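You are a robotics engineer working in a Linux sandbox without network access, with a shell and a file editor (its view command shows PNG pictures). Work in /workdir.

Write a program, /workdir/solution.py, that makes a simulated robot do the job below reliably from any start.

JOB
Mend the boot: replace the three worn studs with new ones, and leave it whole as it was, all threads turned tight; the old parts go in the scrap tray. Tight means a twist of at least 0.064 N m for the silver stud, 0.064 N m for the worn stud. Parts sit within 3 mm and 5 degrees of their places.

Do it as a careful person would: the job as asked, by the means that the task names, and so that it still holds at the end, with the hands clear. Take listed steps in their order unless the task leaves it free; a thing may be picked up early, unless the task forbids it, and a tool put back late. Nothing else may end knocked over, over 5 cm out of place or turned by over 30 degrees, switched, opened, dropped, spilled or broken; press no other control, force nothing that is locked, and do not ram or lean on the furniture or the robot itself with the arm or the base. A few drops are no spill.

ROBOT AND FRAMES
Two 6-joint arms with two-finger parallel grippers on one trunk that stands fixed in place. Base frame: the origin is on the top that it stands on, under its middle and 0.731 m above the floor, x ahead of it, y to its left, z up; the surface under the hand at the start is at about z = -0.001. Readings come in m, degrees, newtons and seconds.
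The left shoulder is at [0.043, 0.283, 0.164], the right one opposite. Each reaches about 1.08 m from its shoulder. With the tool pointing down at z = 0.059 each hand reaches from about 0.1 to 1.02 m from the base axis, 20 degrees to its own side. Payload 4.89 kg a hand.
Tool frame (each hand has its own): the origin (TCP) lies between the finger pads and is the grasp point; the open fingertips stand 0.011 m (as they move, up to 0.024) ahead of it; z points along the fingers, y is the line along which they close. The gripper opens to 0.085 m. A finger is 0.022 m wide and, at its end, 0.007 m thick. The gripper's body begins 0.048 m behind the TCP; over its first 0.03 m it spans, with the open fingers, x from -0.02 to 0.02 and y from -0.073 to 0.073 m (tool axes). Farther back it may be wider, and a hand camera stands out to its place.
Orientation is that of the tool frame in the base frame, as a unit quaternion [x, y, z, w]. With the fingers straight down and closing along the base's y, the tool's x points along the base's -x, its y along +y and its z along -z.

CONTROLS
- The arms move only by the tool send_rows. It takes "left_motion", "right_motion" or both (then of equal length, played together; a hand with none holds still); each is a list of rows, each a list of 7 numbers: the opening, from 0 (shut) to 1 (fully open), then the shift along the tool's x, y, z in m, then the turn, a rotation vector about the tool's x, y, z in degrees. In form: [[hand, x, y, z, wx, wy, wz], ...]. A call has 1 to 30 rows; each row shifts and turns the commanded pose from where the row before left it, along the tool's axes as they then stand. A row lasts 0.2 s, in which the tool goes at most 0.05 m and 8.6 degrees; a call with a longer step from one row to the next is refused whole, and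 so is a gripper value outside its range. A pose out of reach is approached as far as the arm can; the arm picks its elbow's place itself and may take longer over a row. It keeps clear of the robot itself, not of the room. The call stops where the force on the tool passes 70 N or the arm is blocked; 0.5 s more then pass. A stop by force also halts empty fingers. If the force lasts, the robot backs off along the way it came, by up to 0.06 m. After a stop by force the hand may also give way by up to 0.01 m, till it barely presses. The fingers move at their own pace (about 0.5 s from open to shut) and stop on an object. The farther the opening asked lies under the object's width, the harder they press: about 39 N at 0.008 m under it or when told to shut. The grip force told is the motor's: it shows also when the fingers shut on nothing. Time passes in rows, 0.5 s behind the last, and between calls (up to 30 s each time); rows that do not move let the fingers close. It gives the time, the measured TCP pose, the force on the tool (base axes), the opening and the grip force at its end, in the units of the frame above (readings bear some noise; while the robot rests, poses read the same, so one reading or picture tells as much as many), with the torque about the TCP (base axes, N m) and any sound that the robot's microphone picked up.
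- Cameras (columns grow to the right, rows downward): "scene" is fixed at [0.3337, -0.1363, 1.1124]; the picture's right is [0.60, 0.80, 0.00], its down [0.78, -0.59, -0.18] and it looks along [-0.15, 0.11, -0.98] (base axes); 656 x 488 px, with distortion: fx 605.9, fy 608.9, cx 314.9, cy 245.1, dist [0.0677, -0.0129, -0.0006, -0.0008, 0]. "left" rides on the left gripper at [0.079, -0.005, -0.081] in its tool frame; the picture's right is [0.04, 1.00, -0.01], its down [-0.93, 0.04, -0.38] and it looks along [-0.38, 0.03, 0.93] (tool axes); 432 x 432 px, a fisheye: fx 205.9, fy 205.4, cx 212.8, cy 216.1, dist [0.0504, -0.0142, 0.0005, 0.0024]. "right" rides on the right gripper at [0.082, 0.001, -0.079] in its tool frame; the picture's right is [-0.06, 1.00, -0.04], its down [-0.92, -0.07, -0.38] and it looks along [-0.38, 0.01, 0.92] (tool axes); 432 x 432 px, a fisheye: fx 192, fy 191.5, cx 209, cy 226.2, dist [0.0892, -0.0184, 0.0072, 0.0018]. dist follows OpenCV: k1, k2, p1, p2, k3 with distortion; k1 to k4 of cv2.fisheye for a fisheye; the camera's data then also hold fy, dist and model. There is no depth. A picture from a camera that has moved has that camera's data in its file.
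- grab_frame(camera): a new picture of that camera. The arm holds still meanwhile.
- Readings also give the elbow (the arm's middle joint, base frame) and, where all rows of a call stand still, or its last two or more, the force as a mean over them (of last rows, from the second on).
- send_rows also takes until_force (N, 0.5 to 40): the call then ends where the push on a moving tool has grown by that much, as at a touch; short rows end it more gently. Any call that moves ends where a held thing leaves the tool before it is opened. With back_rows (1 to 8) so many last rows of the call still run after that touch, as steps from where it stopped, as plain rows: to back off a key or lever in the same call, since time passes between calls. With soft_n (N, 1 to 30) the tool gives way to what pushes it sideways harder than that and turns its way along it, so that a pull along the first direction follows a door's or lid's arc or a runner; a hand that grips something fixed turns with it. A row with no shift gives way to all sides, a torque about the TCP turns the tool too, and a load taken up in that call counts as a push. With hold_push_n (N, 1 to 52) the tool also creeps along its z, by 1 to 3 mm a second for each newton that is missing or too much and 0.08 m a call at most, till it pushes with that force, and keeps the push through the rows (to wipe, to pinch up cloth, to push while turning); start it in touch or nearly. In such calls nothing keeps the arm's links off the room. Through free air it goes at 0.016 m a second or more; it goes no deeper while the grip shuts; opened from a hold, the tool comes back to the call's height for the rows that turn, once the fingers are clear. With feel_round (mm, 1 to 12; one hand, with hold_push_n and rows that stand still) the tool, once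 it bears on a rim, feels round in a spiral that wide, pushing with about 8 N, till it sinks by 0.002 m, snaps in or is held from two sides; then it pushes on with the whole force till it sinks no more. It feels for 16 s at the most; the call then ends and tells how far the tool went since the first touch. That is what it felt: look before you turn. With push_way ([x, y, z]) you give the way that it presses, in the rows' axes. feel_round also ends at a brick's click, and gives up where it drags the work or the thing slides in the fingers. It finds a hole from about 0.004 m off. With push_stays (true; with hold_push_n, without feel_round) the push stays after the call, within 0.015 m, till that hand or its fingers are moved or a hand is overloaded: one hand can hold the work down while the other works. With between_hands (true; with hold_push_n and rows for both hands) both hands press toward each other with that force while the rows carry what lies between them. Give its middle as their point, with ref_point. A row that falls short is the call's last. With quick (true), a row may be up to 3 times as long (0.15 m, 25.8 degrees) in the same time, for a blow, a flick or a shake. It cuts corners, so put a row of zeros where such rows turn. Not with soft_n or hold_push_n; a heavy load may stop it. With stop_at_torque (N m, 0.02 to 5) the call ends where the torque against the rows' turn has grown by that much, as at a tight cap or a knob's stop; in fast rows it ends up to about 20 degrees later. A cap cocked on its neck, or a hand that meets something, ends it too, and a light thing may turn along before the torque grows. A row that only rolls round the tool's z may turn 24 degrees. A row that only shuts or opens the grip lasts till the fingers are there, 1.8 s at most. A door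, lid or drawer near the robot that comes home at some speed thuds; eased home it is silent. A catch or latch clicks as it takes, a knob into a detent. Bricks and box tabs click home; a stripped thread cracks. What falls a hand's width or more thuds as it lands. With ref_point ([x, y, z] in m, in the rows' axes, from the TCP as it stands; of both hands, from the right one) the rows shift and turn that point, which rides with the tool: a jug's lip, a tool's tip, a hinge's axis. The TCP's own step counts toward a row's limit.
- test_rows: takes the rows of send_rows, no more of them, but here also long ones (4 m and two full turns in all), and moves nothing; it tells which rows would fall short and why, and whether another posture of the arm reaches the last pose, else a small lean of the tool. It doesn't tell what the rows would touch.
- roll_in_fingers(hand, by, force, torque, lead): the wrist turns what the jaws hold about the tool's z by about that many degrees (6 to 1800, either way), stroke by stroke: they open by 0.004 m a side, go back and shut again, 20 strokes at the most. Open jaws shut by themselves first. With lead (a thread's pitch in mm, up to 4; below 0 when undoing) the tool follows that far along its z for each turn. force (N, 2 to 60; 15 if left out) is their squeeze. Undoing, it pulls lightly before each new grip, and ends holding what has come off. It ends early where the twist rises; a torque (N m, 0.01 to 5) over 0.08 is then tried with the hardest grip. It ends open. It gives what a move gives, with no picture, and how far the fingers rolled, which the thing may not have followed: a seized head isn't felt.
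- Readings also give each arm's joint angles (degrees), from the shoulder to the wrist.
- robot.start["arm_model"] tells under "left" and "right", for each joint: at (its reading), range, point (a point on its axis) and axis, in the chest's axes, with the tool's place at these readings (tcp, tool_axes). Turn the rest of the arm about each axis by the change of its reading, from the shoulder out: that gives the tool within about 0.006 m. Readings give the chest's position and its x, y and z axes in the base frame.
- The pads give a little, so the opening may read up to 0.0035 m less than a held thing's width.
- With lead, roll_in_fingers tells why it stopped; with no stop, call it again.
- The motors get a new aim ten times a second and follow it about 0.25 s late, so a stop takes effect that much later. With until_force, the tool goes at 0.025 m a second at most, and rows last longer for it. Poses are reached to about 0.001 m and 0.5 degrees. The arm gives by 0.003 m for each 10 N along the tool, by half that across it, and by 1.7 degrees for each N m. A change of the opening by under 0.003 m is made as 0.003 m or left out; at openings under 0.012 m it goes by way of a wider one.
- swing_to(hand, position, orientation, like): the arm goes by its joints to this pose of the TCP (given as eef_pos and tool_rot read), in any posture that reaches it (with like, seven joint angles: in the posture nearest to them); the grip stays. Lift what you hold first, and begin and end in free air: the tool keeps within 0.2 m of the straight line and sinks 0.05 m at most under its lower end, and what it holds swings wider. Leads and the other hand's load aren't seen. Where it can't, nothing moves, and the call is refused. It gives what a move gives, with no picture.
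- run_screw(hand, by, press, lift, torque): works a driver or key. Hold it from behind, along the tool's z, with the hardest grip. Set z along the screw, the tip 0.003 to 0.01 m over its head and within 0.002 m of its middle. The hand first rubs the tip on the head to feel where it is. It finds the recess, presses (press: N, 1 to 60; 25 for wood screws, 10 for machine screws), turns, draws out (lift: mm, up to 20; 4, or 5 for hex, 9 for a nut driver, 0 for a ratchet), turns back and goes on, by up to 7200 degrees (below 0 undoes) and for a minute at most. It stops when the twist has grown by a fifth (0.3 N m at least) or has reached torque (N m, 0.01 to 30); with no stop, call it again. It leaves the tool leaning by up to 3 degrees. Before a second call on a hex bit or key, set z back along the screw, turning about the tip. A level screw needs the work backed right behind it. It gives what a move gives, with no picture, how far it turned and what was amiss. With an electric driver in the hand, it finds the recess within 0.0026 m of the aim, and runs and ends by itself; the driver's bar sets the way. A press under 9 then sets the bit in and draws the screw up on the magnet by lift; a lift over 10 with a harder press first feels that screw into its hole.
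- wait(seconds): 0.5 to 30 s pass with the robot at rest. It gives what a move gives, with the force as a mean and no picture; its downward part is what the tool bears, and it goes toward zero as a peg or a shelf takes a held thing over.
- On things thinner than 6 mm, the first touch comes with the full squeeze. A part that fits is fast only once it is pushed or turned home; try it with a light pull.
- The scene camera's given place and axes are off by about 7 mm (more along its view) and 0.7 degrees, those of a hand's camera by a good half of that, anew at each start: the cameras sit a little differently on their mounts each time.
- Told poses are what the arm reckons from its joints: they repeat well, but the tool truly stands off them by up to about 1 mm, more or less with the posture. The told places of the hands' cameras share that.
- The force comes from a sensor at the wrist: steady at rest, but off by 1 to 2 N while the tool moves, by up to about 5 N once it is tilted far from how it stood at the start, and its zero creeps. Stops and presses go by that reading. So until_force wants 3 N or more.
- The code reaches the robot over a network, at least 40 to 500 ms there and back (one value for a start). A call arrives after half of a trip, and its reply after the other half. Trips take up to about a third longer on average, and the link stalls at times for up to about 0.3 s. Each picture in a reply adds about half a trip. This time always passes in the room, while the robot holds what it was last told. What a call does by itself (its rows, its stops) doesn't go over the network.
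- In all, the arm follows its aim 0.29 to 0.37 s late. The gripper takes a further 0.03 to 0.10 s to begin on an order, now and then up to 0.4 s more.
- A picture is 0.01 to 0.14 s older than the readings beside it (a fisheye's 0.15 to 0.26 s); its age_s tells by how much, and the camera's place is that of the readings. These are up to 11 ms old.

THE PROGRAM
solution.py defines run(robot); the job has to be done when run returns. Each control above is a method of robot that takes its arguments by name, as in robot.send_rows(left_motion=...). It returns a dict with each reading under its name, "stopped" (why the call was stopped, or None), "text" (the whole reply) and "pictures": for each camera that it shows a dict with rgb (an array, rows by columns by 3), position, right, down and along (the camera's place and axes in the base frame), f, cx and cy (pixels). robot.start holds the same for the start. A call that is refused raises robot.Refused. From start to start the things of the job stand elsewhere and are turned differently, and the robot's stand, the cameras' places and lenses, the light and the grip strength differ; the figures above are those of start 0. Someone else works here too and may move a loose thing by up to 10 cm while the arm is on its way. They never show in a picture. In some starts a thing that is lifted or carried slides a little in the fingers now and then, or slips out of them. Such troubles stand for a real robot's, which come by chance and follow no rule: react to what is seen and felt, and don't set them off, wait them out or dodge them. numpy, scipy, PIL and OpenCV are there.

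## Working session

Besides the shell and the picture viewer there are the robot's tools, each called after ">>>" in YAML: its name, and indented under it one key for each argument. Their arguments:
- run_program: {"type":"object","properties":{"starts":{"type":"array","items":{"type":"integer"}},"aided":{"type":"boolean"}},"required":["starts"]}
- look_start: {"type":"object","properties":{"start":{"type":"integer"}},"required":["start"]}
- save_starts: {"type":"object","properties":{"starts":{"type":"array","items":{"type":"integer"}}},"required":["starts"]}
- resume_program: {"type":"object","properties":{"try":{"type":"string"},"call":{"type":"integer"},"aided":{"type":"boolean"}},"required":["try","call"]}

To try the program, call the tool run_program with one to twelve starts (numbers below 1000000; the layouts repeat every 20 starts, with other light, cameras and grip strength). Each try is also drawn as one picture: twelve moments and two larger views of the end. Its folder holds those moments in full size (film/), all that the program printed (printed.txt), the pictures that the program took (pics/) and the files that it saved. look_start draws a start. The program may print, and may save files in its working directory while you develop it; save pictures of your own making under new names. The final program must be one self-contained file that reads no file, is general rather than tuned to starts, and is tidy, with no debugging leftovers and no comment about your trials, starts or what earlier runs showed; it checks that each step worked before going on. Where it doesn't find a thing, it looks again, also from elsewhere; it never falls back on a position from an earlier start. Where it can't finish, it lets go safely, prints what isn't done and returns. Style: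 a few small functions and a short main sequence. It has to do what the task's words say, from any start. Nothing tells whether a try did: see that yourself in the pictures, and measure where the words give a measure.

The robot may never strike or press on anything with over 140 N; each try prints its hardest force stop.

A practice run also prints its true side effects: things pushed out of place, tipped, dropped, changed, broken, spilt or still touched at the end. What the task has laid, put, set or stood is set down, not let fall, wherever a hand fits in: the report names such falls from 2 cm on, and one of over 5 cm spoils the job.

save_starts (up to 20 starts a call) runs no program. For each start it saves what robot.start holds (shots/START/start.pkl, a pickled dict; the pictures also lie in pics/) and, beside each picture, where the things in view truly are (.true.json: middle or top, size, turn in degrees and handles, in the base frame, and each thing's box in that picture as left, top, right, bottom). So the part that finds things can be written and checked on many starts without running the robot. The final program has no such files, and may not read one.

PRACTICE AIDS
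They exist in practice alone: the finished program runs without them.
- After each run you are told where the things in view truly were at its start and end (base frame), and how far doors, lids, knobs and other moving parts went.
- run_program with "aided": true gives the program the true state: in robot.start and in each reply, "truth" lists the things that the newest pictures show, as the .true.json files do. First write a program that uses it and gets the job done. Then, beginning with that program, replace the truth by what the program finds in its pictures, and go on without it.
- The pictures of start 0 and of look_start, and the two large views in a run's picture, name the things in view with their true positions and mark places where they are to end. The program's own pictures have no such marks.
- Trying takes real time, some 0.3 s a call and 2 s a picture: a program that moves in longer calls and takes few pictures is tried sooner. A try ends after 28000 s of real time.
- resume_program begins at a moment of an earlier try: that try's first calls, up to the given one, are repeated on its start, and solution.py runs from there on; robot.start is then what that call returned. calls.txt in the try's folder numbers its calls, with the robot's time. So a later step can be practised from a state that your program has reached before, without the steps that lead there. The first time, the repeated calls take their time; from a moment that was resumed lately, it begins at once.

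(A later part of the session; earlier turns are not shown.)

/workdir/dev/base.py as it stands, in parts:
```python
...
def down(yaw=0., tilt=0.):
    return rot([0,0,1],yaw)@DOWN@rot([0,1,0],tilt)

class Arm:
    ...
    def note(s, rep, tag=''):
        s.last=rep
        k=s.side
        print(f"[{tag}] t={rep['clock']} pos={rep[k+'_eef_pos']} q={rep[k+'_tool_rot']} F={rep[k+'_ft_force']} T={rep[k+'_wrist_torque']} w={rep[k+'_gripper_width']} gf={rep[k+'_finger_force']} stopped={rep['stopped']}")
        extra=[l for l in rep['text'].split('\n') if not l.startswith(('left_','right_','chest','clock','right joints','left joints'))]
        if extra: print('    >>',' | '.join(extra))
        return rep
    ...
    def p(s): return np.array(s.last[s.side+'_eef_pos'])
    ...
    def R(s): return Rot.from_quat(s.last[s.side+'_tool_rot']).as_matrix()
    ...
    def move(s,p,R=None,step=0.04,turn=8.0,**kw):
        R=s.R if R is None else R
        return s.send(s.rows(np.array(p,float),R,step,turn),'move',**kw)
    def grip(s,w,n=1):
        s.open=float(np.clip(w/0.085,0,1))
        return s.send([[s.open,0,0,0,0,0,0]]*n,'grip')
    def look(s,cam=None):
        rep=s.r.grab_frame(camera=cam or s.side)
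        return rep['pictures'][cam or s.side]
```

View /workdir/tmp/a.png

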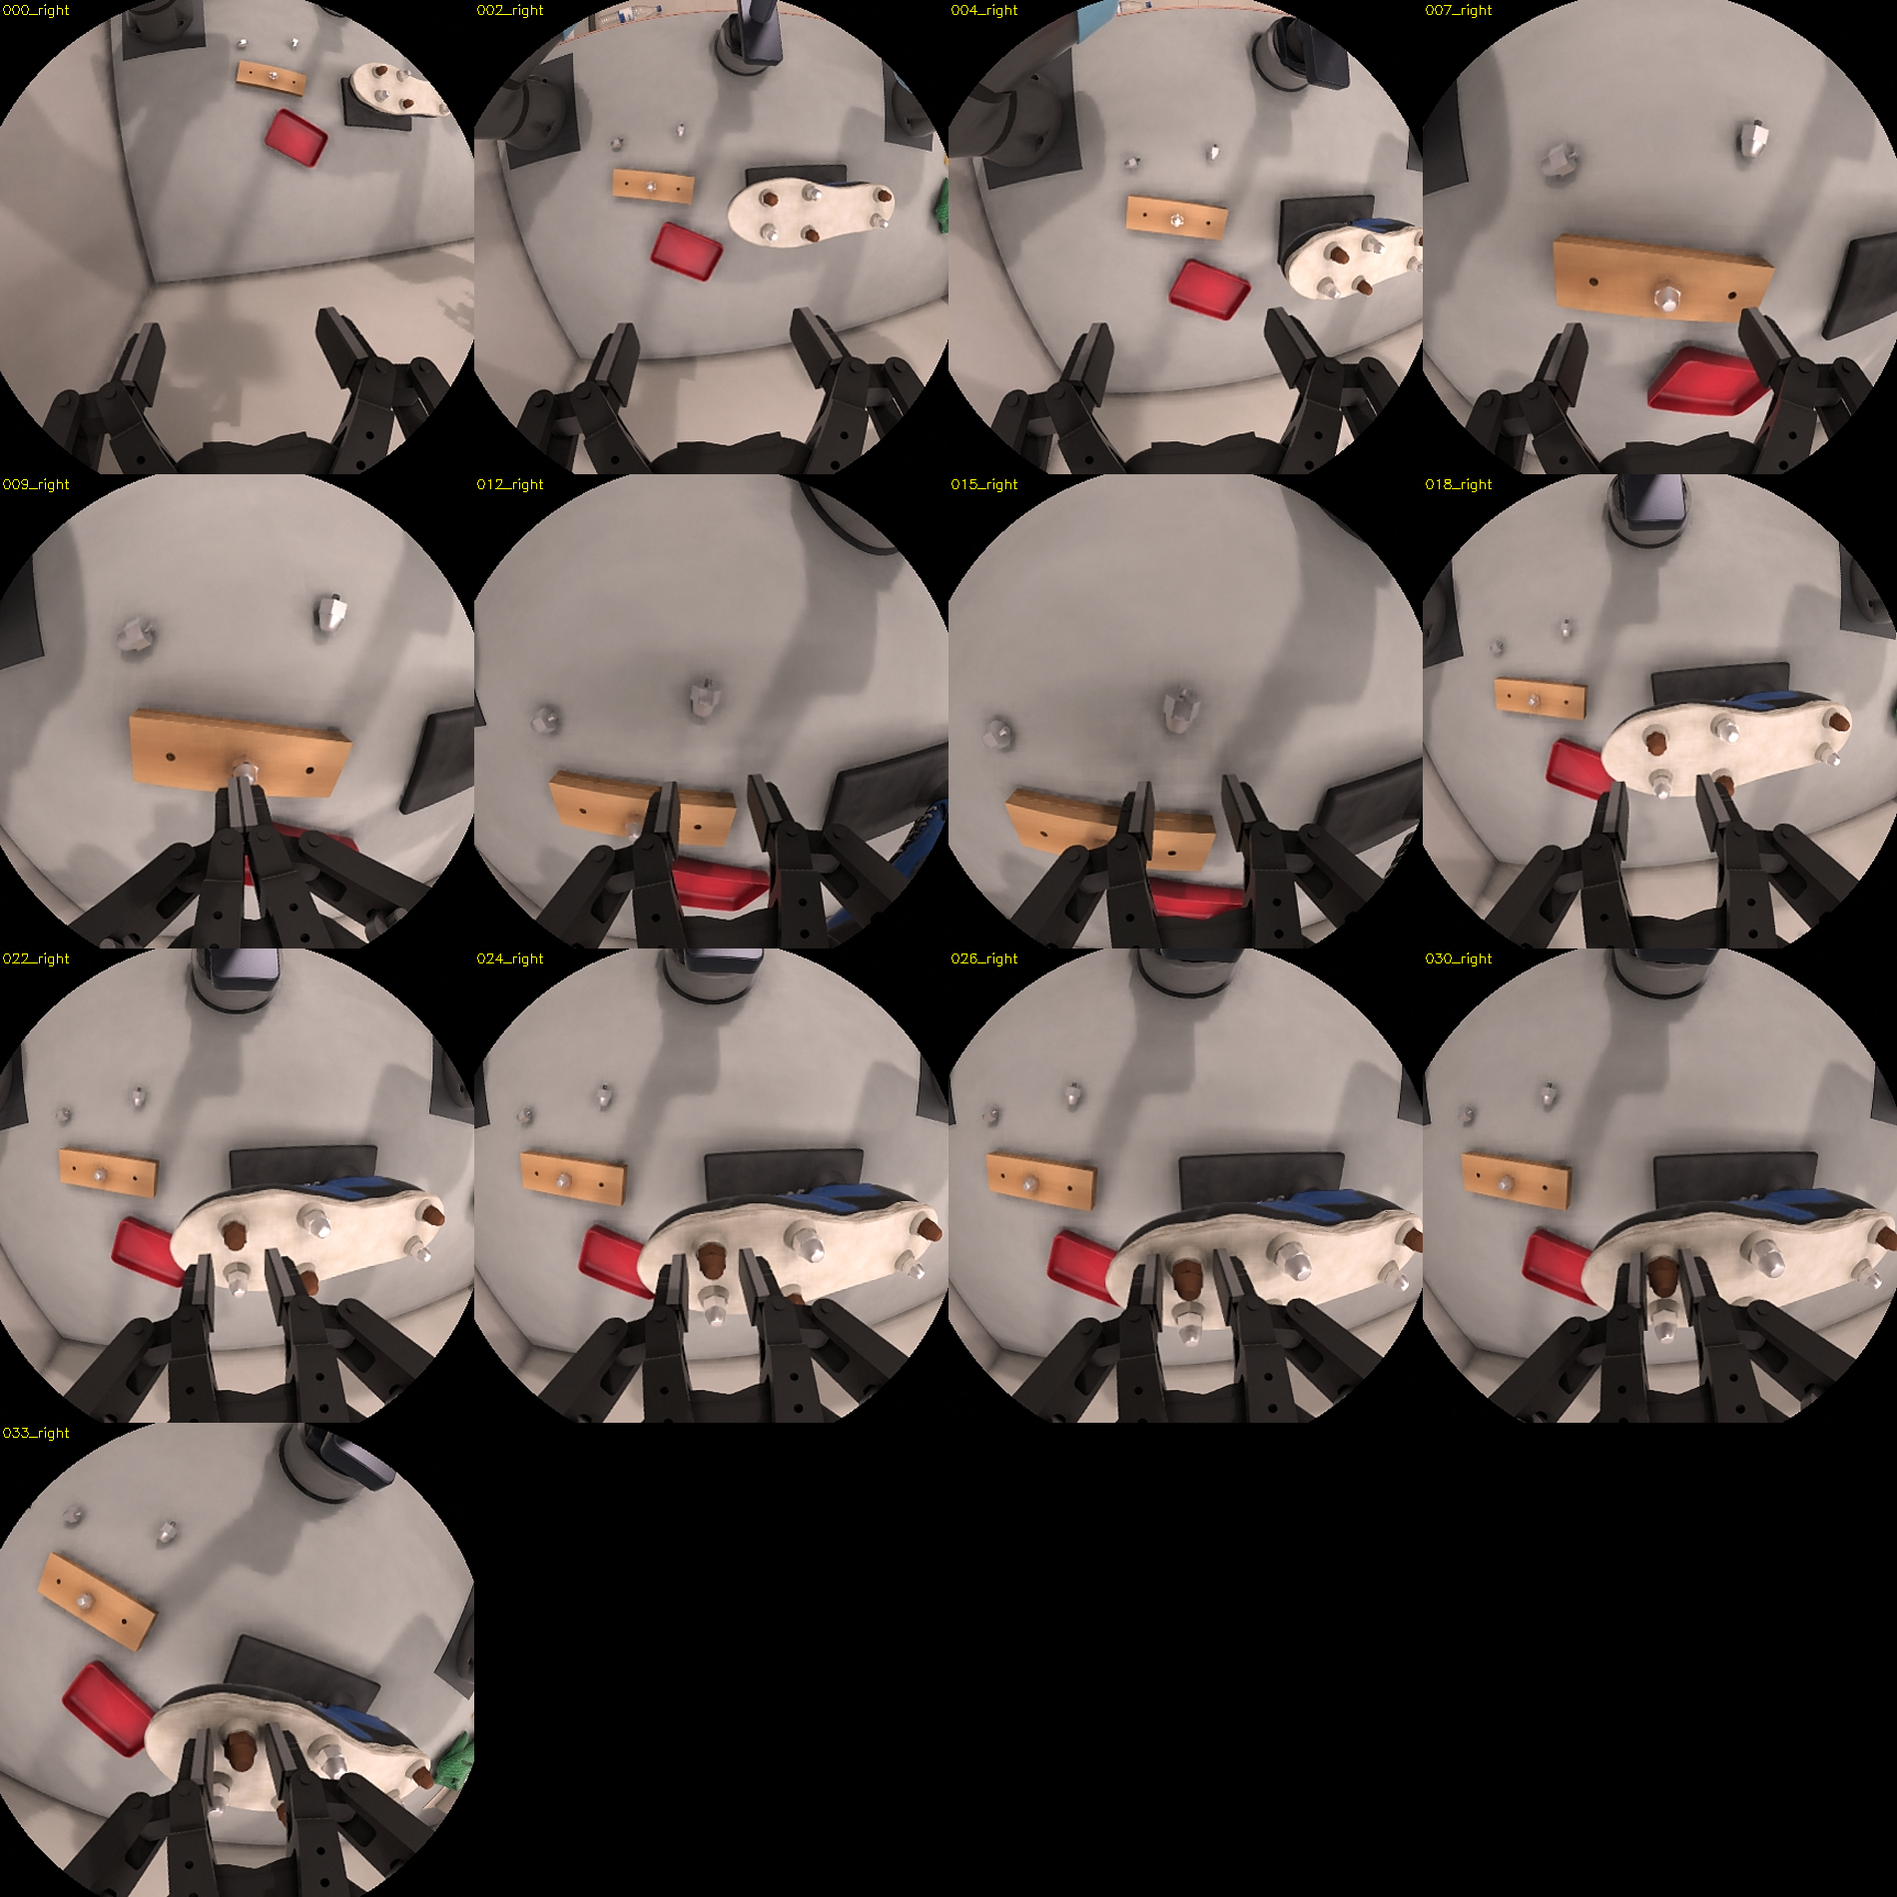

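View /workdir/runs/003_start0/film.png

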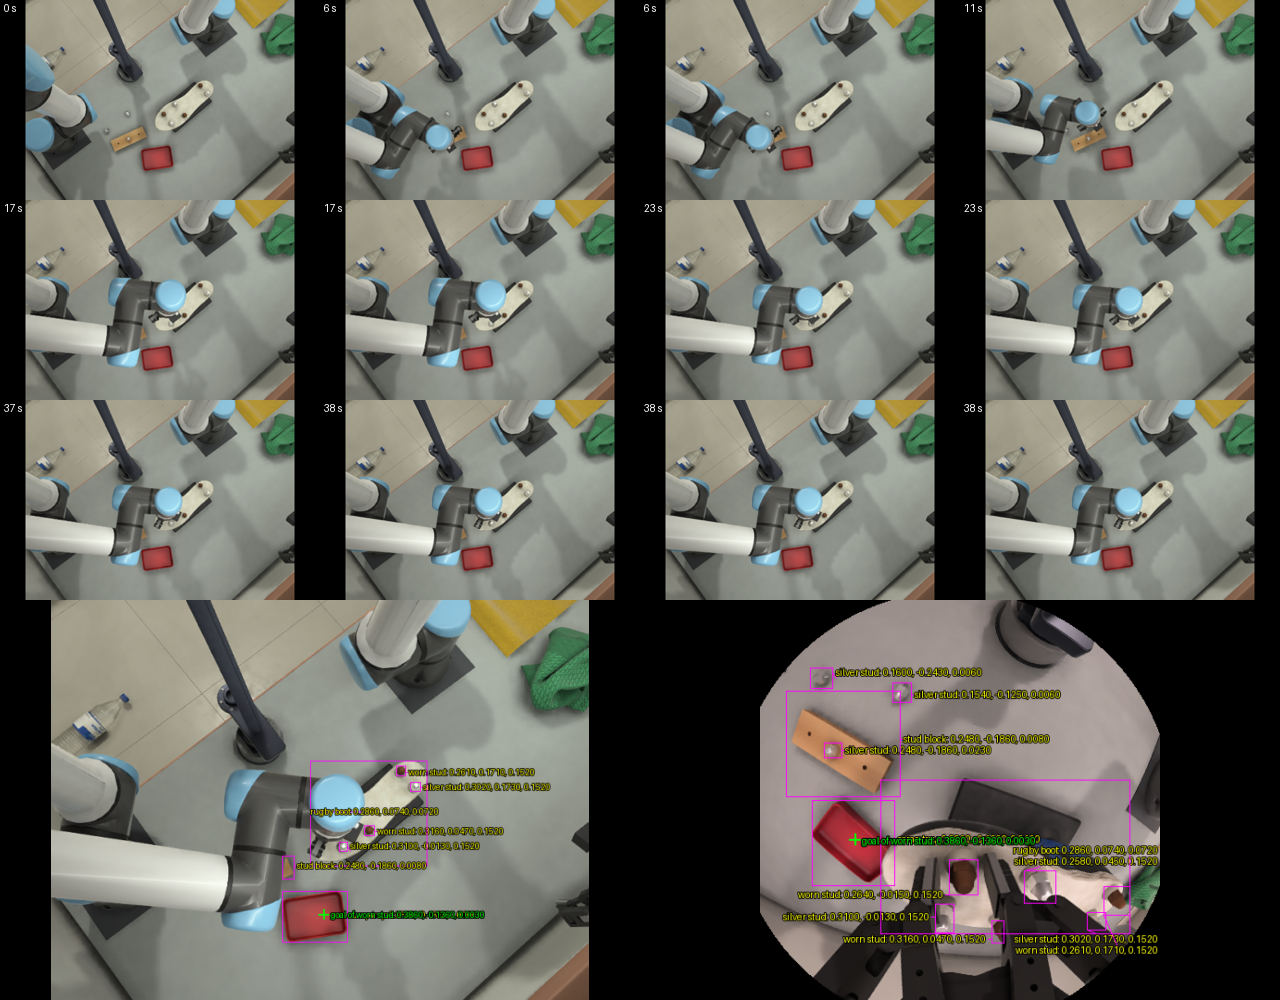

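```bash
cd /workdir; cat > dev/crop.py <<'EOF'
import sys,cv2,numpy as np
out,cols,size=sys.argv[1],int(sys.argv[2]),int(sys.argv[3])
ims=[]
for a in sys.argv[4:]:
    f,x,y,r=a.split(':'); x,y,r=int(x),int(y),int(r)
    im=cv2.imread(f); im=cv2.getRectSubPix(im,(2*r+1,2*r+1),(x,y))
    im=cv2.resize(im,(size,size),interpolation=cv2.INTER_CUBIC)
    cv2.putText(im,f.split('/')[-1][:-4],(2,14),0,0.45,(0,255,255),1); ims.append(im)
rows=(len(ims)+cols-1)//cols
M=np.zeros((rows*size,cols*size,3),np.uint8)
for k,i in enumerate(ims): M[k//cols*size:(k//cols+1)*size,k%cols*size:(k%cols+1)*size]=i
cv2.imwrite(out,M)
EOF
P=runs/003_start0/pics; python3 dev/crop.py tmp/a.png 3 480 $P/007_right.png:302:127:28 $P/007_right.png:124:147:28 $P/015_right.png:212:213:35 $P/024_right.png:215:285:50 $P/030_right.png:218:305:55 $P/026_right.png:310:280:35
```

```text
(no output)
```

View /workdir/tmp/a.png

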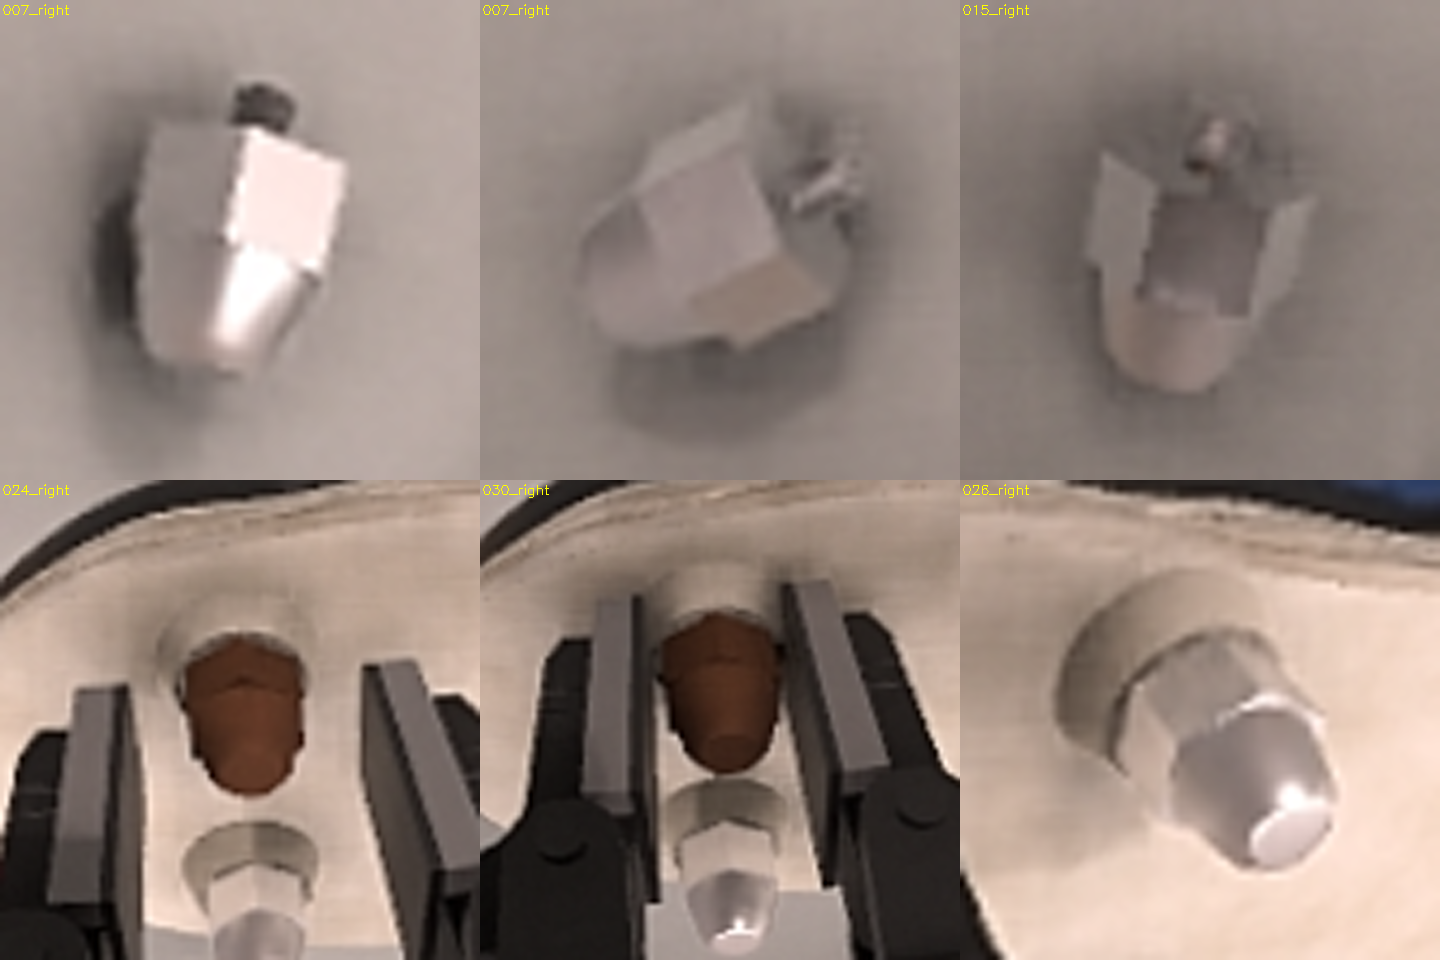

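```bash
cd /workdir; cat >> dev/base.py <<'EOF'
def show(rep, near, r=0.03):
    for t in rep['truth']:
        if 'stud' in t['name'] and 'block' not in t['name'] and np.linalg.norm(np.array(t['centre'])[:2]-np.array(near)[:2])<r:
            print('    truth',t['name'],t['centre'],t['yaw'],t['tilt'],t['foot_top_z'],{k:v for k,v in t.items() if k not in('name','centre','yaw','tilt','foot_top_z','size')})
EOF
sed -i "s/ stopped={rep\['stopped'\]}//" dev/base.py
sed -i "s/'right joints','left joints')/'right joints','left joints','stops so')/" dev/base.py
cat > dev/e1.py <<'EOF'
def run(robot):
    a=Arm(robot,'right')
    def L():
        rep=robot.grab_frame(camera='right'); show(rep,a.p)
    T=robot.start['truth']
    worn=[np.array(t['centre']) for t in T if t['name']=='worn stud']
    worn.sort(key=lambda p:p[1])
    w=worn[0]
    a.open=0.03/0.085
    a.move(w+[0,0,0.08],down(3))
    a.move(w+[0,0,0.017],down(3),step=0.01)
    a.grip(0.012); L()
    for i in range(3):
        rep=a.note(robot.roll_in_fingers(hand='right',by=-720,lead=-0.8,torque=0.3),'roll'); L()
        if rep['stopped']: break
    a.look('scene')
EOF
cat dev/base.py dev/e1.py > solution.py
```

```text
(no output)
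```

>>> run_program:
  starts: [0]
  aided: true

```text
start 0: the program ran to its end; ended at 181 s after 11 calls; force stops 0; side effects: none; picture: runs/004_start0/film.png
truly, at the start (base frame, m): silver stud middle [0.16, -0.243, 0.006], turned -74.0 degrees; silver stud middle [0.302, 0.173, 0.152], turned -87.0 degrees; silver stud middle [0.258, 0.045, 0.152], turned -87.0 degrees; silver stud middle [0.248, -0.186, 0.023], turned -38.0 degrees; silver stud middle [0.154, -0.125, 0.006], turned -16.0 degrees; silver stud middle [0.31, -0.013, 0.152], turned -87.0 degrees; worn stud middle [0.261, 0.171, 0.152], turned -87.0 degrees; worn stud middle [0.316, 0.047, 0.152], turned -87.0 degrees; worn stud middle [0.264, -0.015, 0.152], turned -87.0 degrees; scrap tray top [0.386, -0.136, 0.003], turned -119.0 degrees; rugby boot middle [0.286, 0.074, 0.072], turned -87.0 degrees
truly, at the end (base frame, m): silver stud middle [0.16, -0.243, 0.006], turned -74.0 degrees; silver stud middle [0.302, 0.173, 0.152], turned -87.0 degrees; silver stud middle [0.258, 0.044, 0.152], turned -87.0 degrees; silver stud middle [0.248, -0.186, 0.023], turned -38.0 degrees; silver stud middle [0.154, -0.125, 0.006], turned -16.0 degrees; silver stud middle [0.31, -0.013, 0.152], turned -87.0 degrees; worn stud middle [0.261, 0.171, 0.152], turned -87.0 degrees; worn stud middle [0.316, 0.047, 0.152], turned -87.0 degrees; worn stud middle [0.264, -0.015, 0.157], turned -88.0 degrees; scrap tray top [0.386, -0.136, 0.003], turned -119.0 degrees; rugby boot middle [0.286, 0.074, 0.072], turned -87.0 degrees; stud block middle [0.248, -0.186, 0.008], turned -102.0 degrees; scrap tray middle [0.386, -0.136, 0.01], turned -119.0 degrees
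[move] t=3.0 pos=[0.2636, -0.015, 0.2317] q=[-0.028, 1.0, -0.002, 0.003] F=[-0.8, -0.3, -1.4] T=[0.06, -0.13, 0.0] w=0.03 gf=0.1
[move] t=5.1 pos=[0.2636, -0.0147, 0.1691] q=[-0.024, 1.0, 0.002, -0.004] F=[-0.5, -1.0, -0.8] T=[0.14, -0.07, 0.02] w=0.03 gf=0.0
[grip] t=6.5 pos=[0.2638, -0.015, 0.1695] q=[-0.023, 1.0, 0.001, -0.003] F=[-1.1, -1.3, 2.4] T=[0.06, -0.08, 0.02] w=0.0153 gf=18.9
    truth worn stud [0.264, -0.015, 0.152] -87.0 0 [0.14, 0.164] {}
[roll] t=59.2 pos=[0.2636, -0.0149, 0.1706] q=[1.0, 0.02, -0.002, 0.005] F=[-0.4, -0.2, -0.8] T=[0.03, -0.05, 0.0] w=0.024 gf=0.1
    >> fingers rolled: -720.0 | strokes: 5
    truth worn stud [0.264, -0.015, 0.153] -88.0 0 [0.141, 0.165] {}
[roll] t=120.0 pos=[0.2633, -0.0151, 0.1718] q=[1.0, 0.019, 0.007, 0.002] F=[0.1, -0.1, -0.6] T=[0.0, 0.03, 0.0] w=0.024 gf=0.1
    >> fingers rolled: -720.0 | strokes: 5
    truth worn stud [0.264, -0.015, 0.155] -88.0 0 [0.143, 0.167] {}
[roll] t=180.9 pos=[0.2629, -0.0154, 0.1735] q=[1.0, 0.019, 0.006, -0.004] F=[-0.4, -0.6, 0.4] T=[0.09, -0.07, 0.01] w=0.024 gf=0.0
    >> fingers rolled: -720.0 | strokes: 5
    truth worn stud [0.264, -0.015, 0.157] -88.0 0 [0.145, 0.169] {}
```

```bash
cd /workdir; python3 -c "
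import json,numpy as np
for i in range(20):
    t=[]
    for c in ('scene','left','right'): t+=json.load(open(f'shots/{i}/pics/000_{c}.true.json'))['things']
    b=[x for x in t if x['name']=='rugby boot']
    if not b: print(i,'no boot'); continue
    b=b[0]; a=np.radians(b['yaw']); R=np.array([[np.cos(a),np.sin(a)],[-np.sin(a),np.cos(a)]])
    t=json.load(open(f'shots/{i}/pics/000_scene.true.json'))['things']
    print(i,' '.join(f\"{x['name'][0]}{np.round(R@(np.array(x['centre'][:2])-b['centre'][:2])*1000).astype(int)}{round((x['centre'][2]-b['centre'][2])*1000)}/{x['yaw']-b['yaw']:.0f}\" for x in t if 'stud' in x['name'] and x['centre'][2]>0.1))
"; python3 -c "
import json,glob
print({x['name'] for f in glob.glob('/workdir/shots/*/pics/*.true.json') for x in json.load(open(f))['things']})"; pip list 2>/dev/null | head -40; free -g
```

```text
0 s[-98  21]80/0 s[ 27 -29]80/0 s[88 19]80/0 w[-98 -20]80/0 w[29 29]80/0 w[ 88 -27]80/0
1 s[-98  21]80/0 s[ 28 -29]80/0 s[88 21]80/0 w[-99 -20]80/0 w[27 29]80/0 w[ 87 -25]80/0
2 s[-98  19]80/0 s[ 29 -30]80/0 s[88 21]80/0 w[-98 -22]80/0 w[29 29]80/0 w[ 88 -25]80/0
3 s[-97  20]79/0 s[ 29 -29]79/0 s[88 20]79/0 w[-97 -21]79/0 w[29 29]79/0 w[ 89 -25]79/0
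4 s[-98  20]80/0 s[ 29 -29]80/0 s[89 20]80/0 w[-98 -21]80/0 w[28 29]80/0 w[ 89 -26]80/0
5 s[-97  20]80/0 s[ 29 -30]80/0 s[89 20]80/0 w[-98 -21]80/0 w[29 29]80/0 w[ 89 -26]80/0
6 s[-98  20]79/0 s[ 28 -29]79/0 s[88 21]79/0 w[-99 -21]79/0 w[28 30]79/0 w[ 88 -25]79/0
7 s[-97  21]80/0 s[ 28 -30]80/0 s[88 20]80/0 w[-98 -20]80/0 w[29 29]80/0 w[ 87 -26]80/0
8 s[-98  21]80/0 s[ 28 -29]80/0 s[88 20]80/0 w[-99 -20]80/0 w[28 29]80/0 w[ 87 -26]80/0
9 s[-97  21]80/0 s[ 29 -30]80/0 s[89 20]80/0 w[-98 -20]80/0 w[29 29]80/0 w[ 89 -26]80/0
10 no boot
11 s[-97  21]80/0 s[ 28 -29]80/0 s[88 20]80/0 w[-98 -20]80/0 w[28 29]80/0 w[ 88 -27]80/0
12 s[-98  21]80/0 s[ 28 -29]80/0 s[88 21]80/0 w[-98 -20]80/0 w[27 29]80/0 w[ 87 -25]80/0
13 s[-99  20]79/0 s[ 28 -29]79/0 s[87 20]79/0 w[-98 -21]79/0 w[28 29]79/0 w[ 88 -26]79/0
14 s[-98  21]79/0 s[ 29 -29]79/0 s[88 19]79/0 w[-97 -20]79/0 w[29 29]79/0 w[ 88 -26]79/0
15 s[-98  20]79/0 s[ 29 -28]79/0 s[89 21]79/0 w[-98 -21]79/0 w[28 30]79/0 w[ 88 -25]79/0
16 s[-98  20]80/0 s[ 28 -29]80/0 s[88 20]80/0 w[-98 -21]80/0 w[28 29]80/0 w[ 88 -26]80/0
17 s[-98  20]80/0 s[ 28 -29]80/0 s[88 20]80/0 w[-98 -21]80/0 w[28 29]80/0 w[ 88 -26]80/0
18 no boot
19 s[-98  20]79/0 s[ 28 -30]79/0 s[88 20]79/0 w[-97 -21]79/0 w[29 29]79/0 w[ 89 -26]79/0
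{'stud block', 'silver stud', 'rugby boot', 'worn stud', 'scrap tray'}
               total        used        free      shared  buff/cache   available
Mem:               3           0           3           0           0           3
Swap:              0           0           0
```

```bash
cd /workdir; cat > dev/base.py <<'EOF'
import numpy as np, cv2, pickle, time
from scipy.spatial.transform import Rotation as Rot
np.set_printoptions(precision=4,suppress=True,linewidth=200)
T0=time.time()
def rot(axis, deg):
    a=np.asarray(axis,float); return Rot.from_rotvec(a/np.linalg.norm(a)*np.radians(deg)).as_matrix()
DOWN=np.diag([-1.,1.,-1.])
def down(yaw=0., tilt=0.):
    return rot([0,0,1],yaw)@DOWN@rot([0,1,0],tilt)

class Arm:
    def __init__(s, robot, side):
        s.r=robot; s.side=side; s.last=robot.start
        if side+'_eef_pos' not in s.last: s.last=robot.wait(seconds=0.5)
        s.open=min(1.0,s.last[side+'_gripper_width']/0.085)
        if s.last[side+'_finger_force']>5: s.open=0.010/0.085
        s.sync()
    def sync(s): s.cp=s.p; s.cR=s.R
    def note(s, rep, tag=''):
        s.last=rep
        k=s.side
        er=np.degrees(Rot.from_matrix(s.R@s.cR.T).as_rotvec())
        print(f"[{tag}] t={rep['clock']}/{time.time()-T0:.0f} p={rep[k+'_eef_pos']} e={np.round((s.p-s.cp)*1000,1)}{np.round(er,1)} F={rep.get(k+'_mean force',rep[k+'_ft_force'])} T={rep[k+'_wrist_torque']} w={rep[k+'_gripper_width']} gf={rep[k+'_finger_force']} j6={rep[k+'_joint angles'][6]}")
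        extra=[l[:110] for l in rep['text'].split('\n') if not l.startswith(('left_','right_','chest','clock','right joints','left joints','stops so'))]
        if extra: print('    >>',' | '.join(extra))
        return rep
    @property
    def p(s): return np.array(s.last[s.side+'_eef_pos'])
    @property
    def F(s): return np.array(s.last.get(s.side+'_mean force',s.last[s.side+'_ft_force']))
    @property
    def J(s): return np.array(s.last[s.side+'_joint angles'])
    @property
    def R(s): return Rot.from_quat(s.last[s.side+'_tool_rot']).as_matrix()
    def rows(s,p,R,step=0.04,turn=8.0):
        p0=s.cp; R0=s.cR
        rv=Rot.from_matrix(R0.T@R).as_rotvec()
        n=int(max(1,np.ceil(np.linalg.norm(p-p0)/step),np.ceil(np.degrees(np.linalg.norm(rv))/turn)))
        out=[]
        for i in range(n):
            Ri=R0@Rot.from_rotvec(rv*i/n).as_matrix()
            out.append([s.open,*(Ri.T@(p-p0)/n),*np.degrees(rv/n)])
        return out
    def send(s,rows,tag='rows',**kw):
        rows=[[float(x) for x in r] for r in rows]
        for i in range(0,len(rows),30):
            part=rows[i:i+30]
            rep=s.r.send_rows(**{s.side+'_motion':part},**kw)
            for r in part:
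                s.cp=s.cp+s.cR@np.array(r[1:4]); s.cR=s.cR@Rot.from_rotvec(np.radians(r[4:])).as_matrix(); s.open=r[0]
            s.note(rep,tag)
            if rep['stopped'] or 'hold_push_n' in kw: s.sync(); break
        return rep
    def move(s,p,R=None,step=0.04,turn=8.0,**kw):
        R=s.cR if R is None else R
        return s.send(s.rows(np.array(p,float),R,step,turn),'move',**kw)
    def grip(s,w,n=1):
        s.open=float(np.clip(w/0.085,0,1))
        return s.send([[s.open,0,0,0,0,0,0]]*n,'grip')
    def look(s,cam=None,r=0.03):
        rep=s.r.grab_frame(camera=cam or s.side)
        if 'truth' in rep: show(rep,s.p,r)
        return rep
def show(rep, near, r=0.03):
    for t in rep['truth']:
        if 'stud' in t['name'] and 'block' not in t['name'] and np.linalg.norm(np.array(t['centre'])[:2]-np.array(near)[:2])<r:
            print('    truth',t['name'],t['centre'],t['yaw'],t['tilt'],t['foot_top_z'])
def G(w): return [[w/0.085,0,0,0,0,0,0]]
def spin(w,deg,dz=0.,per=23.5):
    n=int(np.ceil(abs(deg)/per)); return [[w/0.085,0,0,dz/n,0,0,deg/n]]*n
EOF
cat > dev/e1.py <<'EOF'
def run(robot):
    a=Arm(robot,'right')
    T=robot.start['truth']
    worn=[np.array(t['centre']) for t in T if t['name']=='worn stud']
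    worn.sort(key=lambda p:p[1])
    w=worn[0]
    a.open=0.026/0.085
    a.move(w+[0,0,0.06],down(3))
    a.move(w+[0,0,0.018],down(3),step=0.01)
    a.send(G(0.010)+spin(0.010,-180,-0.0004)+[[0.01/0.085,0,0,-0.001,0,0,0]],'first'); a.look()
    for i in range(10):
        a.send([[0.01/0.085,0,0,0.001,0,0,0]]+G(0.024)+spin(0.024,300)+G(0.010)+spin(0.010,-300,-0.0008*300/360)+[[0.01/0.085,0,0,-0.001,0,0,0]],'stroke')
        if i>4: a.look()
        if i>4 and a.F[2]>-1.5: break
    a.move(a.cp+[0,0,0.02],step=0.003,until_force=5); a.look()
EOF
cat dev/base.py dev/e1.py > solution.py
```

```text
(no output)
```

>>> run_program:
  starts: [0]
  aided: true

```text
start 0: the program ran to its end; ended at 71 s after 17 calls; force stops 0; side effects: worn stud is still touched; picture: runs/005_start0/film.png
truly, at the start (base frame, m): silver stud middle [0.16, -0.243, 0.006], turned -74.0 degrees; silver stud middle [0.302, 0.173, 0.152], turned -87.0 degrees; silver stud middle [0.258, 0.045, 0.152], turned -87.0 degrees; silver stud middle [0.248, -0.186, 0.023], turned -38.0 degrees; silver stud middle [0.154, -0.125, 0.006], turned -16.0 degrees; silver stud middle [0.31, -0.013, 0.152], turned -87.0 degrees; worn stud middle [0.261, 0.171, 0.152], turned -87.0 degrees; worn stud middle [0.316, 0.047, 0.152], turned -87.0 degrees; worn stud middle [0.264, -0.015, 0.152], turned -87.0 degrees; scrap tray top [0.386, -0.136, 0.003], turned -119.0 degrees; rugby boot middle [0.286, 0.074, 0.072], turned -87.0 degrees
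truly, at the end (base frame, m): silver stud middle [0.16, -0.243, 0.006], turned -74.0 degrees; silver stud middle [0.302, 0.173, 0.152], turned -87.0 degrees; silver stud middle [0.258, 0.044, 0.152], turned -87.0 degrees; silver stud middle [0.248, -0.186, 0.023], turned -38.0 degrees; silver stud middle [0.154, -0.125, 0.006], turned -16.0 degrees; silver stud middle [0.31, -0.013, 0.152], turned -87.0 degrees; worn stud middle [0.261, 0.171, 0.152], turned -87.0 degrees; worn stud middle [0.316, 0.047, 0.152], turned -87.0 degrees; worn stud middle [0.264, -0.015, 0.179], turned -27.0 degrees; scrap tray top [0.386, -0.136, 0.003], turned -119.0 degrees; rugby boot middle [0.286, 0.074, 0.072], turned -87.0 degrees; stud block middle [0.248, -0.186, 0.008], turned -102.0 degrees; scrap tray middle [0.386, -0.136, 0.01], turned -119.0 degrees
[move] t=3.2/1 p=[0.2637, -0.0151, 0.2111] e=[-0.3 -0.1 -0.9][-0.2  0.1 -0.3] F=[-0.3, -1.3, -1.0] T=[0.18, -0.04, 0.0] w=0.0261 gf=0.1 j6=43.3
[move] t=4.9/2 p=[0.2637, -0.0152, 0.1694] e=[-0.3 -0.2 -0.6][-0.   0.1 -0.1] F=[-0.9, -0.8, -0.8] T=[0.12, -0.13, 0.03] w=0.0261 gf=0.0 j6=43.2
[first] t=7.9/5 p=[0.2632, -0.0154, 0.1699] e=[-0.8 -0.4 -1.5][-0.1 -0.   0.3] F=[-2.8, -2.6, -2.0] T=[-0.06, -0.09, -0.01] w=0.0153 gf=20.7 j6=-137.2
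    truth worn stud [0.264, -0.015, 0.152] 93.0 0 [0.14, 0.164]
[stroke] t=15.4/13 p=[0.2641, -0.0151, 0.1707] e=[ 0.1 -0.1 -1.4][-0.1 -0.3  0.4] F=[2.3, -0.7, -4.9] T=[0.05, -0.11, -0.01] w=0.0153 gf=20.7 j6=-137.2
[stroke] t=22.9/19 p=[0.2643, -0.0152, 0.1722] e=[ 0.3 -0.2 -0.5][-0.1 -0.1  0.2] F=[0.1, 0.3, -6.7] T=[0.18, -0.04, -0.01] w=0.0153 gf=20.4 j6=-137.1
[stroke] t=30.5/25 p=[0.2643, -0.015, 0.1732] e=[ 0.3 -0.  -0.2][-0.1 -0.3  0.1] F=[2.2, -1.2, -4.6] T=[0.04, -0.11, 0.0] w=0.0153 gf=20.9 j6=-136.9
[stroke] t=38.1/32 p=[0.264, -0.0153, 0.1747] e=[ 0.  -0.3  0.6][-0.2 -0.1  0.1] F=[0.9, 0.7, -6.1] T=[0.09, 0.02, -0.01] w=0.0153 gf=20.4 j6=-136.9
[stroke] t=45.7/38 p=[0.264, -0.015, 0.1759] e=[ 0.  -0.   1.2][-0.2 -0.1 -0.1] F=[-0.3, 0.5, -6.0] T=[0.08, -0.1, -0.02] w=0.0153 gf=20.3 j6=-136.8
[stroke] t=53.5/44 p=[0.2643, -0.0151, 0.1775] e=[ 0.3 -0.1  2.1][-0.1  0.1  0.2] F=[0.8, -0.8, -5.1] T=[0.09, -0.12, -0.02] w=0.0153 gf=19.7 j6=-137.2
    truth worn stud [0.264, -0.015, 0.156] 93.0 0 [0.144, 0.168]
[stroke] t=61.2/51 p=[0.2641, -0.0152, 0.18] e=[ 0.1 -0.2  3.9][ 0.1  0.1 -0. ] F=[-0.2, -0.4, -1.6] T=[0.06, -0.03, 0.02] w=0.0153 gf=20.4 j6=-137.0
    truth worn stud [0.264, -0.015, 0.158] 32.0 0 [0.146, 0.17]
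[stroke] t=68.9/58 p=[0.2636, -0.0151, 0.1813] e=[-0.4 -0.1  4.6][ 0.2 -0.1  0.2] F=[-0.3, -0.8, -0.8] T=[0.13, -0.03, 0.02] w=0.0153 gf=20.4 j6=-137.1
    truth worn stud [0.264, -0.015, 0.159] -27.0 0 [0.147, 0.171]
[move] t=71.2/60 p=[0.2636, -0.0149, 0.2017] e=[-0.4  0.1  5. ][ 0.1 -0.1  0.1] F=[0.0, -0.9, -1.4] T=[0.14, -0.02, 0.01] w=0.0153 gf=19.7 j6=-137.0
    truth worn stud [0.264, -0.015, 0.179] -27.0 0 [0.167, 0.191]
```

```bash
cd /workdir; python3 - <<'EOF'
s=open('dev/base.py').read()
s=s.replace("""        rows=[[float(x) for x in r] for r in rows]
""","""        out=[]; ip,iR=s.cp.copy(),s.cR.copy(); qp,qR=ip.copy(),iR.copy()
        for r in rows:
            if not np.any(r[1:]): out.append([round(float(r[0]),4),0,0,0,0,0,0]); continue
            ip=ip+iR@np.array(r[1:4]); iR=iR@Rot.from_rotvec(np.radians(r[4:])).as_matrix()
            d=np.round(qR.T@(ip-qp),4); w=np.round(np.degrees(Rot.from_matrix(qR.T@iR).as_rotvec()),2)
            qp=qp+qR@d; qR=qR@Rot.from_rotvec(np.radians(w)).as_matrix()
            out.append([round(float(r[0]),4),*map(float,d),*map(float,w)])
        rows=out
""")
open('dev/base.py','w').write(s)
EOF
cat > dev/e1.py <<'EOF'
def run(robot):
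    a=Arm(robot,'right')
    a.send(spin(0.010,180,-0.02))
    a.move([0.386,-0.136,0.22],down(3))
    a.move([0.386,-0.136,0.045],down(3))
    a.move([0.386,-0.136,0.02],down(3),step=0.002,until_force=3); a.look()
    a.grip(0.03); a.move(a.cp+[0,0,0.08],down(0)); a.look()
    s=np.array([0.248,-0.186,0.023])
    a.move(s+[0,0,0.06],down(-8))
    a.move(s+[0,0,0.018],down(-8),step=0.01)
    a.grip(0.010); a.look()
    a.move(s+[0,0,0.03],step=0.003,until_force=8); a.look()
    a.move(s+[0,0,0.2])
    w=np.array([0.264,-0.015,0.152])
    a.move(w+[0,0,0.07],down(3)); a.look()
    a.move(w+[0,0,0.035],down(3)); a.look()
    a.move(w+[0,0,0.018],step=0.001,until_force=4); a.look()
    a.send(spin(0.010,-180),'back');a.look()
    a.send(spin(0.010,300,0.00067),'fwd');a.look()
    a.send([[0.01/0.085,0,0,-0.003,0,0,0]],'pull');a.look()
EOF
cat dev/base.py dev/e1.py > solution.py
```

```text
(no output)
```

>>> resume_program:
  try: "005_start0"
  call: 16
  aided: true

```text
start 0: the program crashed; ended at 71 s after 1 calls; force stops 0; side effects: worn stud is still touched; picture: runs/006_start0/film.png
truly, at the start (base frame, m): silver stud middle [0.16, -0.243, 0.006], turned -74.0 degrees; silver stud middle [0.302, 0.173, 0.152], turned -87.0 degrees; silver stud middle [0.258, 0.045, 0.152], turned -87.0 degrees; silver stud middle [0.248, -0.186, 0.023], turned -38.0 degrees; silver stud middle [0.154, -0.125, 0.006], turned -16.0 degrees; silver stud middle [0.31, -0.013, 0.152], turned -87.0 degrees; worn stud middle [0.261, 0.171, 0.152], turned -87.0 degrees; worn stud middle [0.316, 0.047, 0.152], turned -87.0 degrees; worn stud middle [0.264, -0.015, 0.152], turned -87.0 degrees; scrap tray top [0.386, -0.136, 0.003], turned -119.0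 degrees; rugby boot middle [0.286, 0.074, 0.072], turned -87.0 degrees
truly, at the end (base frame, m): silver stud middle [0.16, -0.243, 0.006], turned -74.0 degrees; silver stud middle [0.302, 0.173, 0.152], turned -87.0 degrees; silver stud middle [0.258, 0.044, 0.152], turned -87.0 degrees; silver stud middle [0.248, -0.186, 0.023], turned -38.0 degrees; silver stud middle [0.154, -0.125, 0.006], turned -16.0 degrees; silver stud middle [0.31, -0.013, 0.152], turned -87.0 degrees; worn stud middle [0.261, 0.171, 0.152], turned -87.0 degrees; worn stud middle [0.316, 0.047, 0.152], turned -87.0 degrees; worn stud middle [0.264, -0.015, 0.179], turned -27.0 degrees; scrap tray top [0.386, -0.136, 0.003], turned -119.0 degrees; rugby boot middle [0.286, 0.074, 0.072], turned -87.0 degrees; stud block middle [0.248, -0.186, 0.008], turned -102.0 degrees; scrap tray middle [0.386, -0.136, 0.01], turned -119.0 degrees
Traceback (most recent call last):
  File "solution.py", line 80, in run
    a.send(spin(0.010,180,-0.02))
    ~~~~~~^^^^^^^^^^^^^^^^^^^^^^^
  File "solution.py", line 55, in send
    rep=s.r.send_rows(**{s.side+'_motion':part},**kw)
Refused: row 1 steps farther than a row can; nothing moved
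```

```bash
cd /workdir; sed -i 's/a.send(spin(0.010,180,-0.02))/a.send(spin(0.010,180))/' dev/e1.py; cat dev/base.py dev/e1.py > solution.py
```

```text
(no output)
```

>>> resume_program:
  try: "005_start0"
  call: 16
  aided: true

```text
start 0: the program ran to its end; ended at 104 s after 27 calls; force stops 0; side effects: stud is still touched; picture: runs/007_start0/film.png
truly, at the start (base frame, m): silver stud middle [0.16, -0.243, 0.006], turned -74.0 degrees; silver stud middle [0.302, 0.173, 0.152], turned -87.0 degrees; silver stud middle [0.258, 0.045, 0.152], turned -87.0 degrees; silver stud middle [0.248, -0.186, 0.023], turned -38.0 degrees; silver stud middle [0.154, -0.125, 0.006], turned -16.0 degrees; silver stud middle [0.31, -0.013, 0.152], turned -87.0 degrees; worn stud middle [0.261, 0.171, 0.152], turned -87.0 degrees; worn stud middle [0.316, 0.047, 0.152], turned -87.0 degrees; worn stud middle [0.264, -0.015, 0.152], turned -87.0 degrees; scrap tray top [0.386, -0.136, 0.003], turned -119.0 degrees; rugby boot middle [0.286, 0.074, 0.072], turned -87.0 degrees
truly, at the end (base frame, m): silver stud middle [0.16, -0.243, 0.006], turned -74.0 degrees; silver stud middle [0.302, 0.173, 0.152], turned -87.0 degrees; silver stud middle [0.259, 0.045, 0.152], turned -87.0 degrees; silver stud middle [0.265, -0.014, 0.16], turned -146.0 degrees; silver stud middle [0.31, -0.012, 0.152], turned -87.0 degrees; worn stud middle [0.261, 0.172, 0.152], turned -87.0 degrees; worn stud middle [0.317, 0.048, 0.152], turned -87.0 degrees; worn stud middle [0.387, -0.137, 0.015], turned 153.0 degrees; scrap tray top [0.386, -0.136, 0.003], turned -119.0 degrees; rugby boot middle [0.286, 0.075, 0.072], turned -87.0 degrees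; stud block middle [0.248, -0.186, 0.008], turned -102.0 degrees; scrap tray middle [0.386, -0.136, 0.01], turned -119.0 degrees
T=[0.04, -0.07, 0.01] w=0.0303 gf=0.1 j6=19.8
[move] t=81.5/12 p=[0.3852, -0.1362, 0.1172] e=[-0.9  0.3 -0. ][ 0.1 -0.1 -0.1] F=[0.0, -0.4, -1.5] T=[0.04, 0.01, 0.0] w=0.0303 gf=0.1 j6=23.1
    truth worn stud [0.387, -0.137, 0.015] 153.0 0 [0.003, 0.027]
[move] t=83.2/13 p=[0.2472, -0.1856, 0.0827] e=[-0.8  0.4 -0.3][-0.1 -0.2 -0.1] F=[0.1, -0.9, -1.2] T=[0.13, 0.02, 0.0] w=0.0303 gf=0.1 j6=33.1
[move] t=85.0/14 p=[0.2477, -0.1851, 0.0416] e=[-0.3  0.9  0.6][-0.2  0.  -0. ] F=[0.3, -0.9, -0.9] T=[0.12, 0.03, 0.02] w=0.0303 gf=0.2 j6=33.1
[grip] t=86.3/15 p=[0.2476, -0.1851, 0.0415] e=[-0.4  0.9  0.5][-0.2 -0.1 -0. ] F=[0.09, -0.82, -0.73] T=[0.11, 0.02, 0.01] w=0.0153 gf=20.7 j6=33.1
    truth silver stud [0.248, -0.185, 0.023] -38.0 0 [0.011, 0.035]
[move] t=88.2/18 p=[0.2475, -0.1854, 0.0535] e=[-0.5  0.6  0.5][-0.2 -0.1 -0. ] F=[0.4, -0.7, -0.8] T=[0.1, 0.06, -0.01] w=0.0153 gf=20.6 j6=33.1
    truth silver stud [0.248, -0.185, 0.034] -38.0 0 [0.022, 0.046]
[move] t=90.1/20 p=[0.2475, -0.1851, 0.2232] e=[-0.5  0.9  0.2][-0.2  0.  -0. ] F=[-0.3, -0.2, -1.0] T=[0.03, -0.05, 0.0] w=0.0153 gf=20.7 j6=33.1
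[move] t=91.9/22 p=[0.2643, -0.014, 0.222] e=[0.3 1.  0. ][ 0.1  0.1 -0.4] F=[0.2, 0.7, -1.2] T=[-0.1, 0.03, 0.0] w=0.0153 gf=20.2 j6=43.5
    truth silver stud [0.265, -0.014, 0.203] -28.0 0 [0.191, 0.215]
[move] t=93.0/24 p=[0.2646, -0.0138, 0.1868] e=[ 0.6  1.2 -0.2][ 0.2  0.1 -0.4] F=[0.2, -0.2, -0.9] T=[0.03, 0.01, 0.01] w=0.0153 gf=20.3 j6=43.4
    truth silver stud [0.265, -0.014, 0.168] -28.0 0 [0.156, 0.18]
[move] t=96.3/28 p=[0.2641, -0.0147, 0.1754] e=[0.1 0.3 5.4][-0.1  0.1 -0.4] F=[0.4, -0.8, 0.0] T=[0.11, 0.06, 0.01] w=0.0153 gf=20.3 j6=43.5
    >> stopped in row 13 (right hand): the force on the tool changed by as much as was asked; the commanded pose now 
    truth silver stud [0.265, -0.015, 0.158] -27.0 0 [0.146, 0.17]
[back] t=98.8/32 p=[0.2645, -0.0142, 0.1765] e=[0.4 0.5 1.1][ 0.1 -0.1 -0.1] F=[0.2, -0.1, -0.9] T=[0.03, 0.01, 0.01] w=0.0153 gf=20.7 j6=-136.4
    truth silver stud [0.264, -0.014, 0.158] 153.0 0 [0.146, 0.17]
[fwd] t=102.3/37 p=[0.2646, -0.014, 0.1761] e=[0.5 0.7 1.4][0.2 0.  0.3] F=[0.1, -0.1, -1.2] T=[0.03, 0.0, 0.0] w=0.0153 gf=20.0 j6=163.2
    truth silver stud [0.265, -0.014, 0.157] -147.0 0 [0.145, 0.169]
[pull] t=103.4/39 p=[0.2645, -0.014, 0.1791] e=[0.4 0.7 1.4][0.2 0.  0.3] F=[-0.1, -0.6, -1.2] T=[0.08, -0.02, 0.03] w=0.0153 gf=20.2 j6=163.2
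    truth silver stud [0.265, -0.014, 0.16] -146.0 0 [0.148, 0.172]
```

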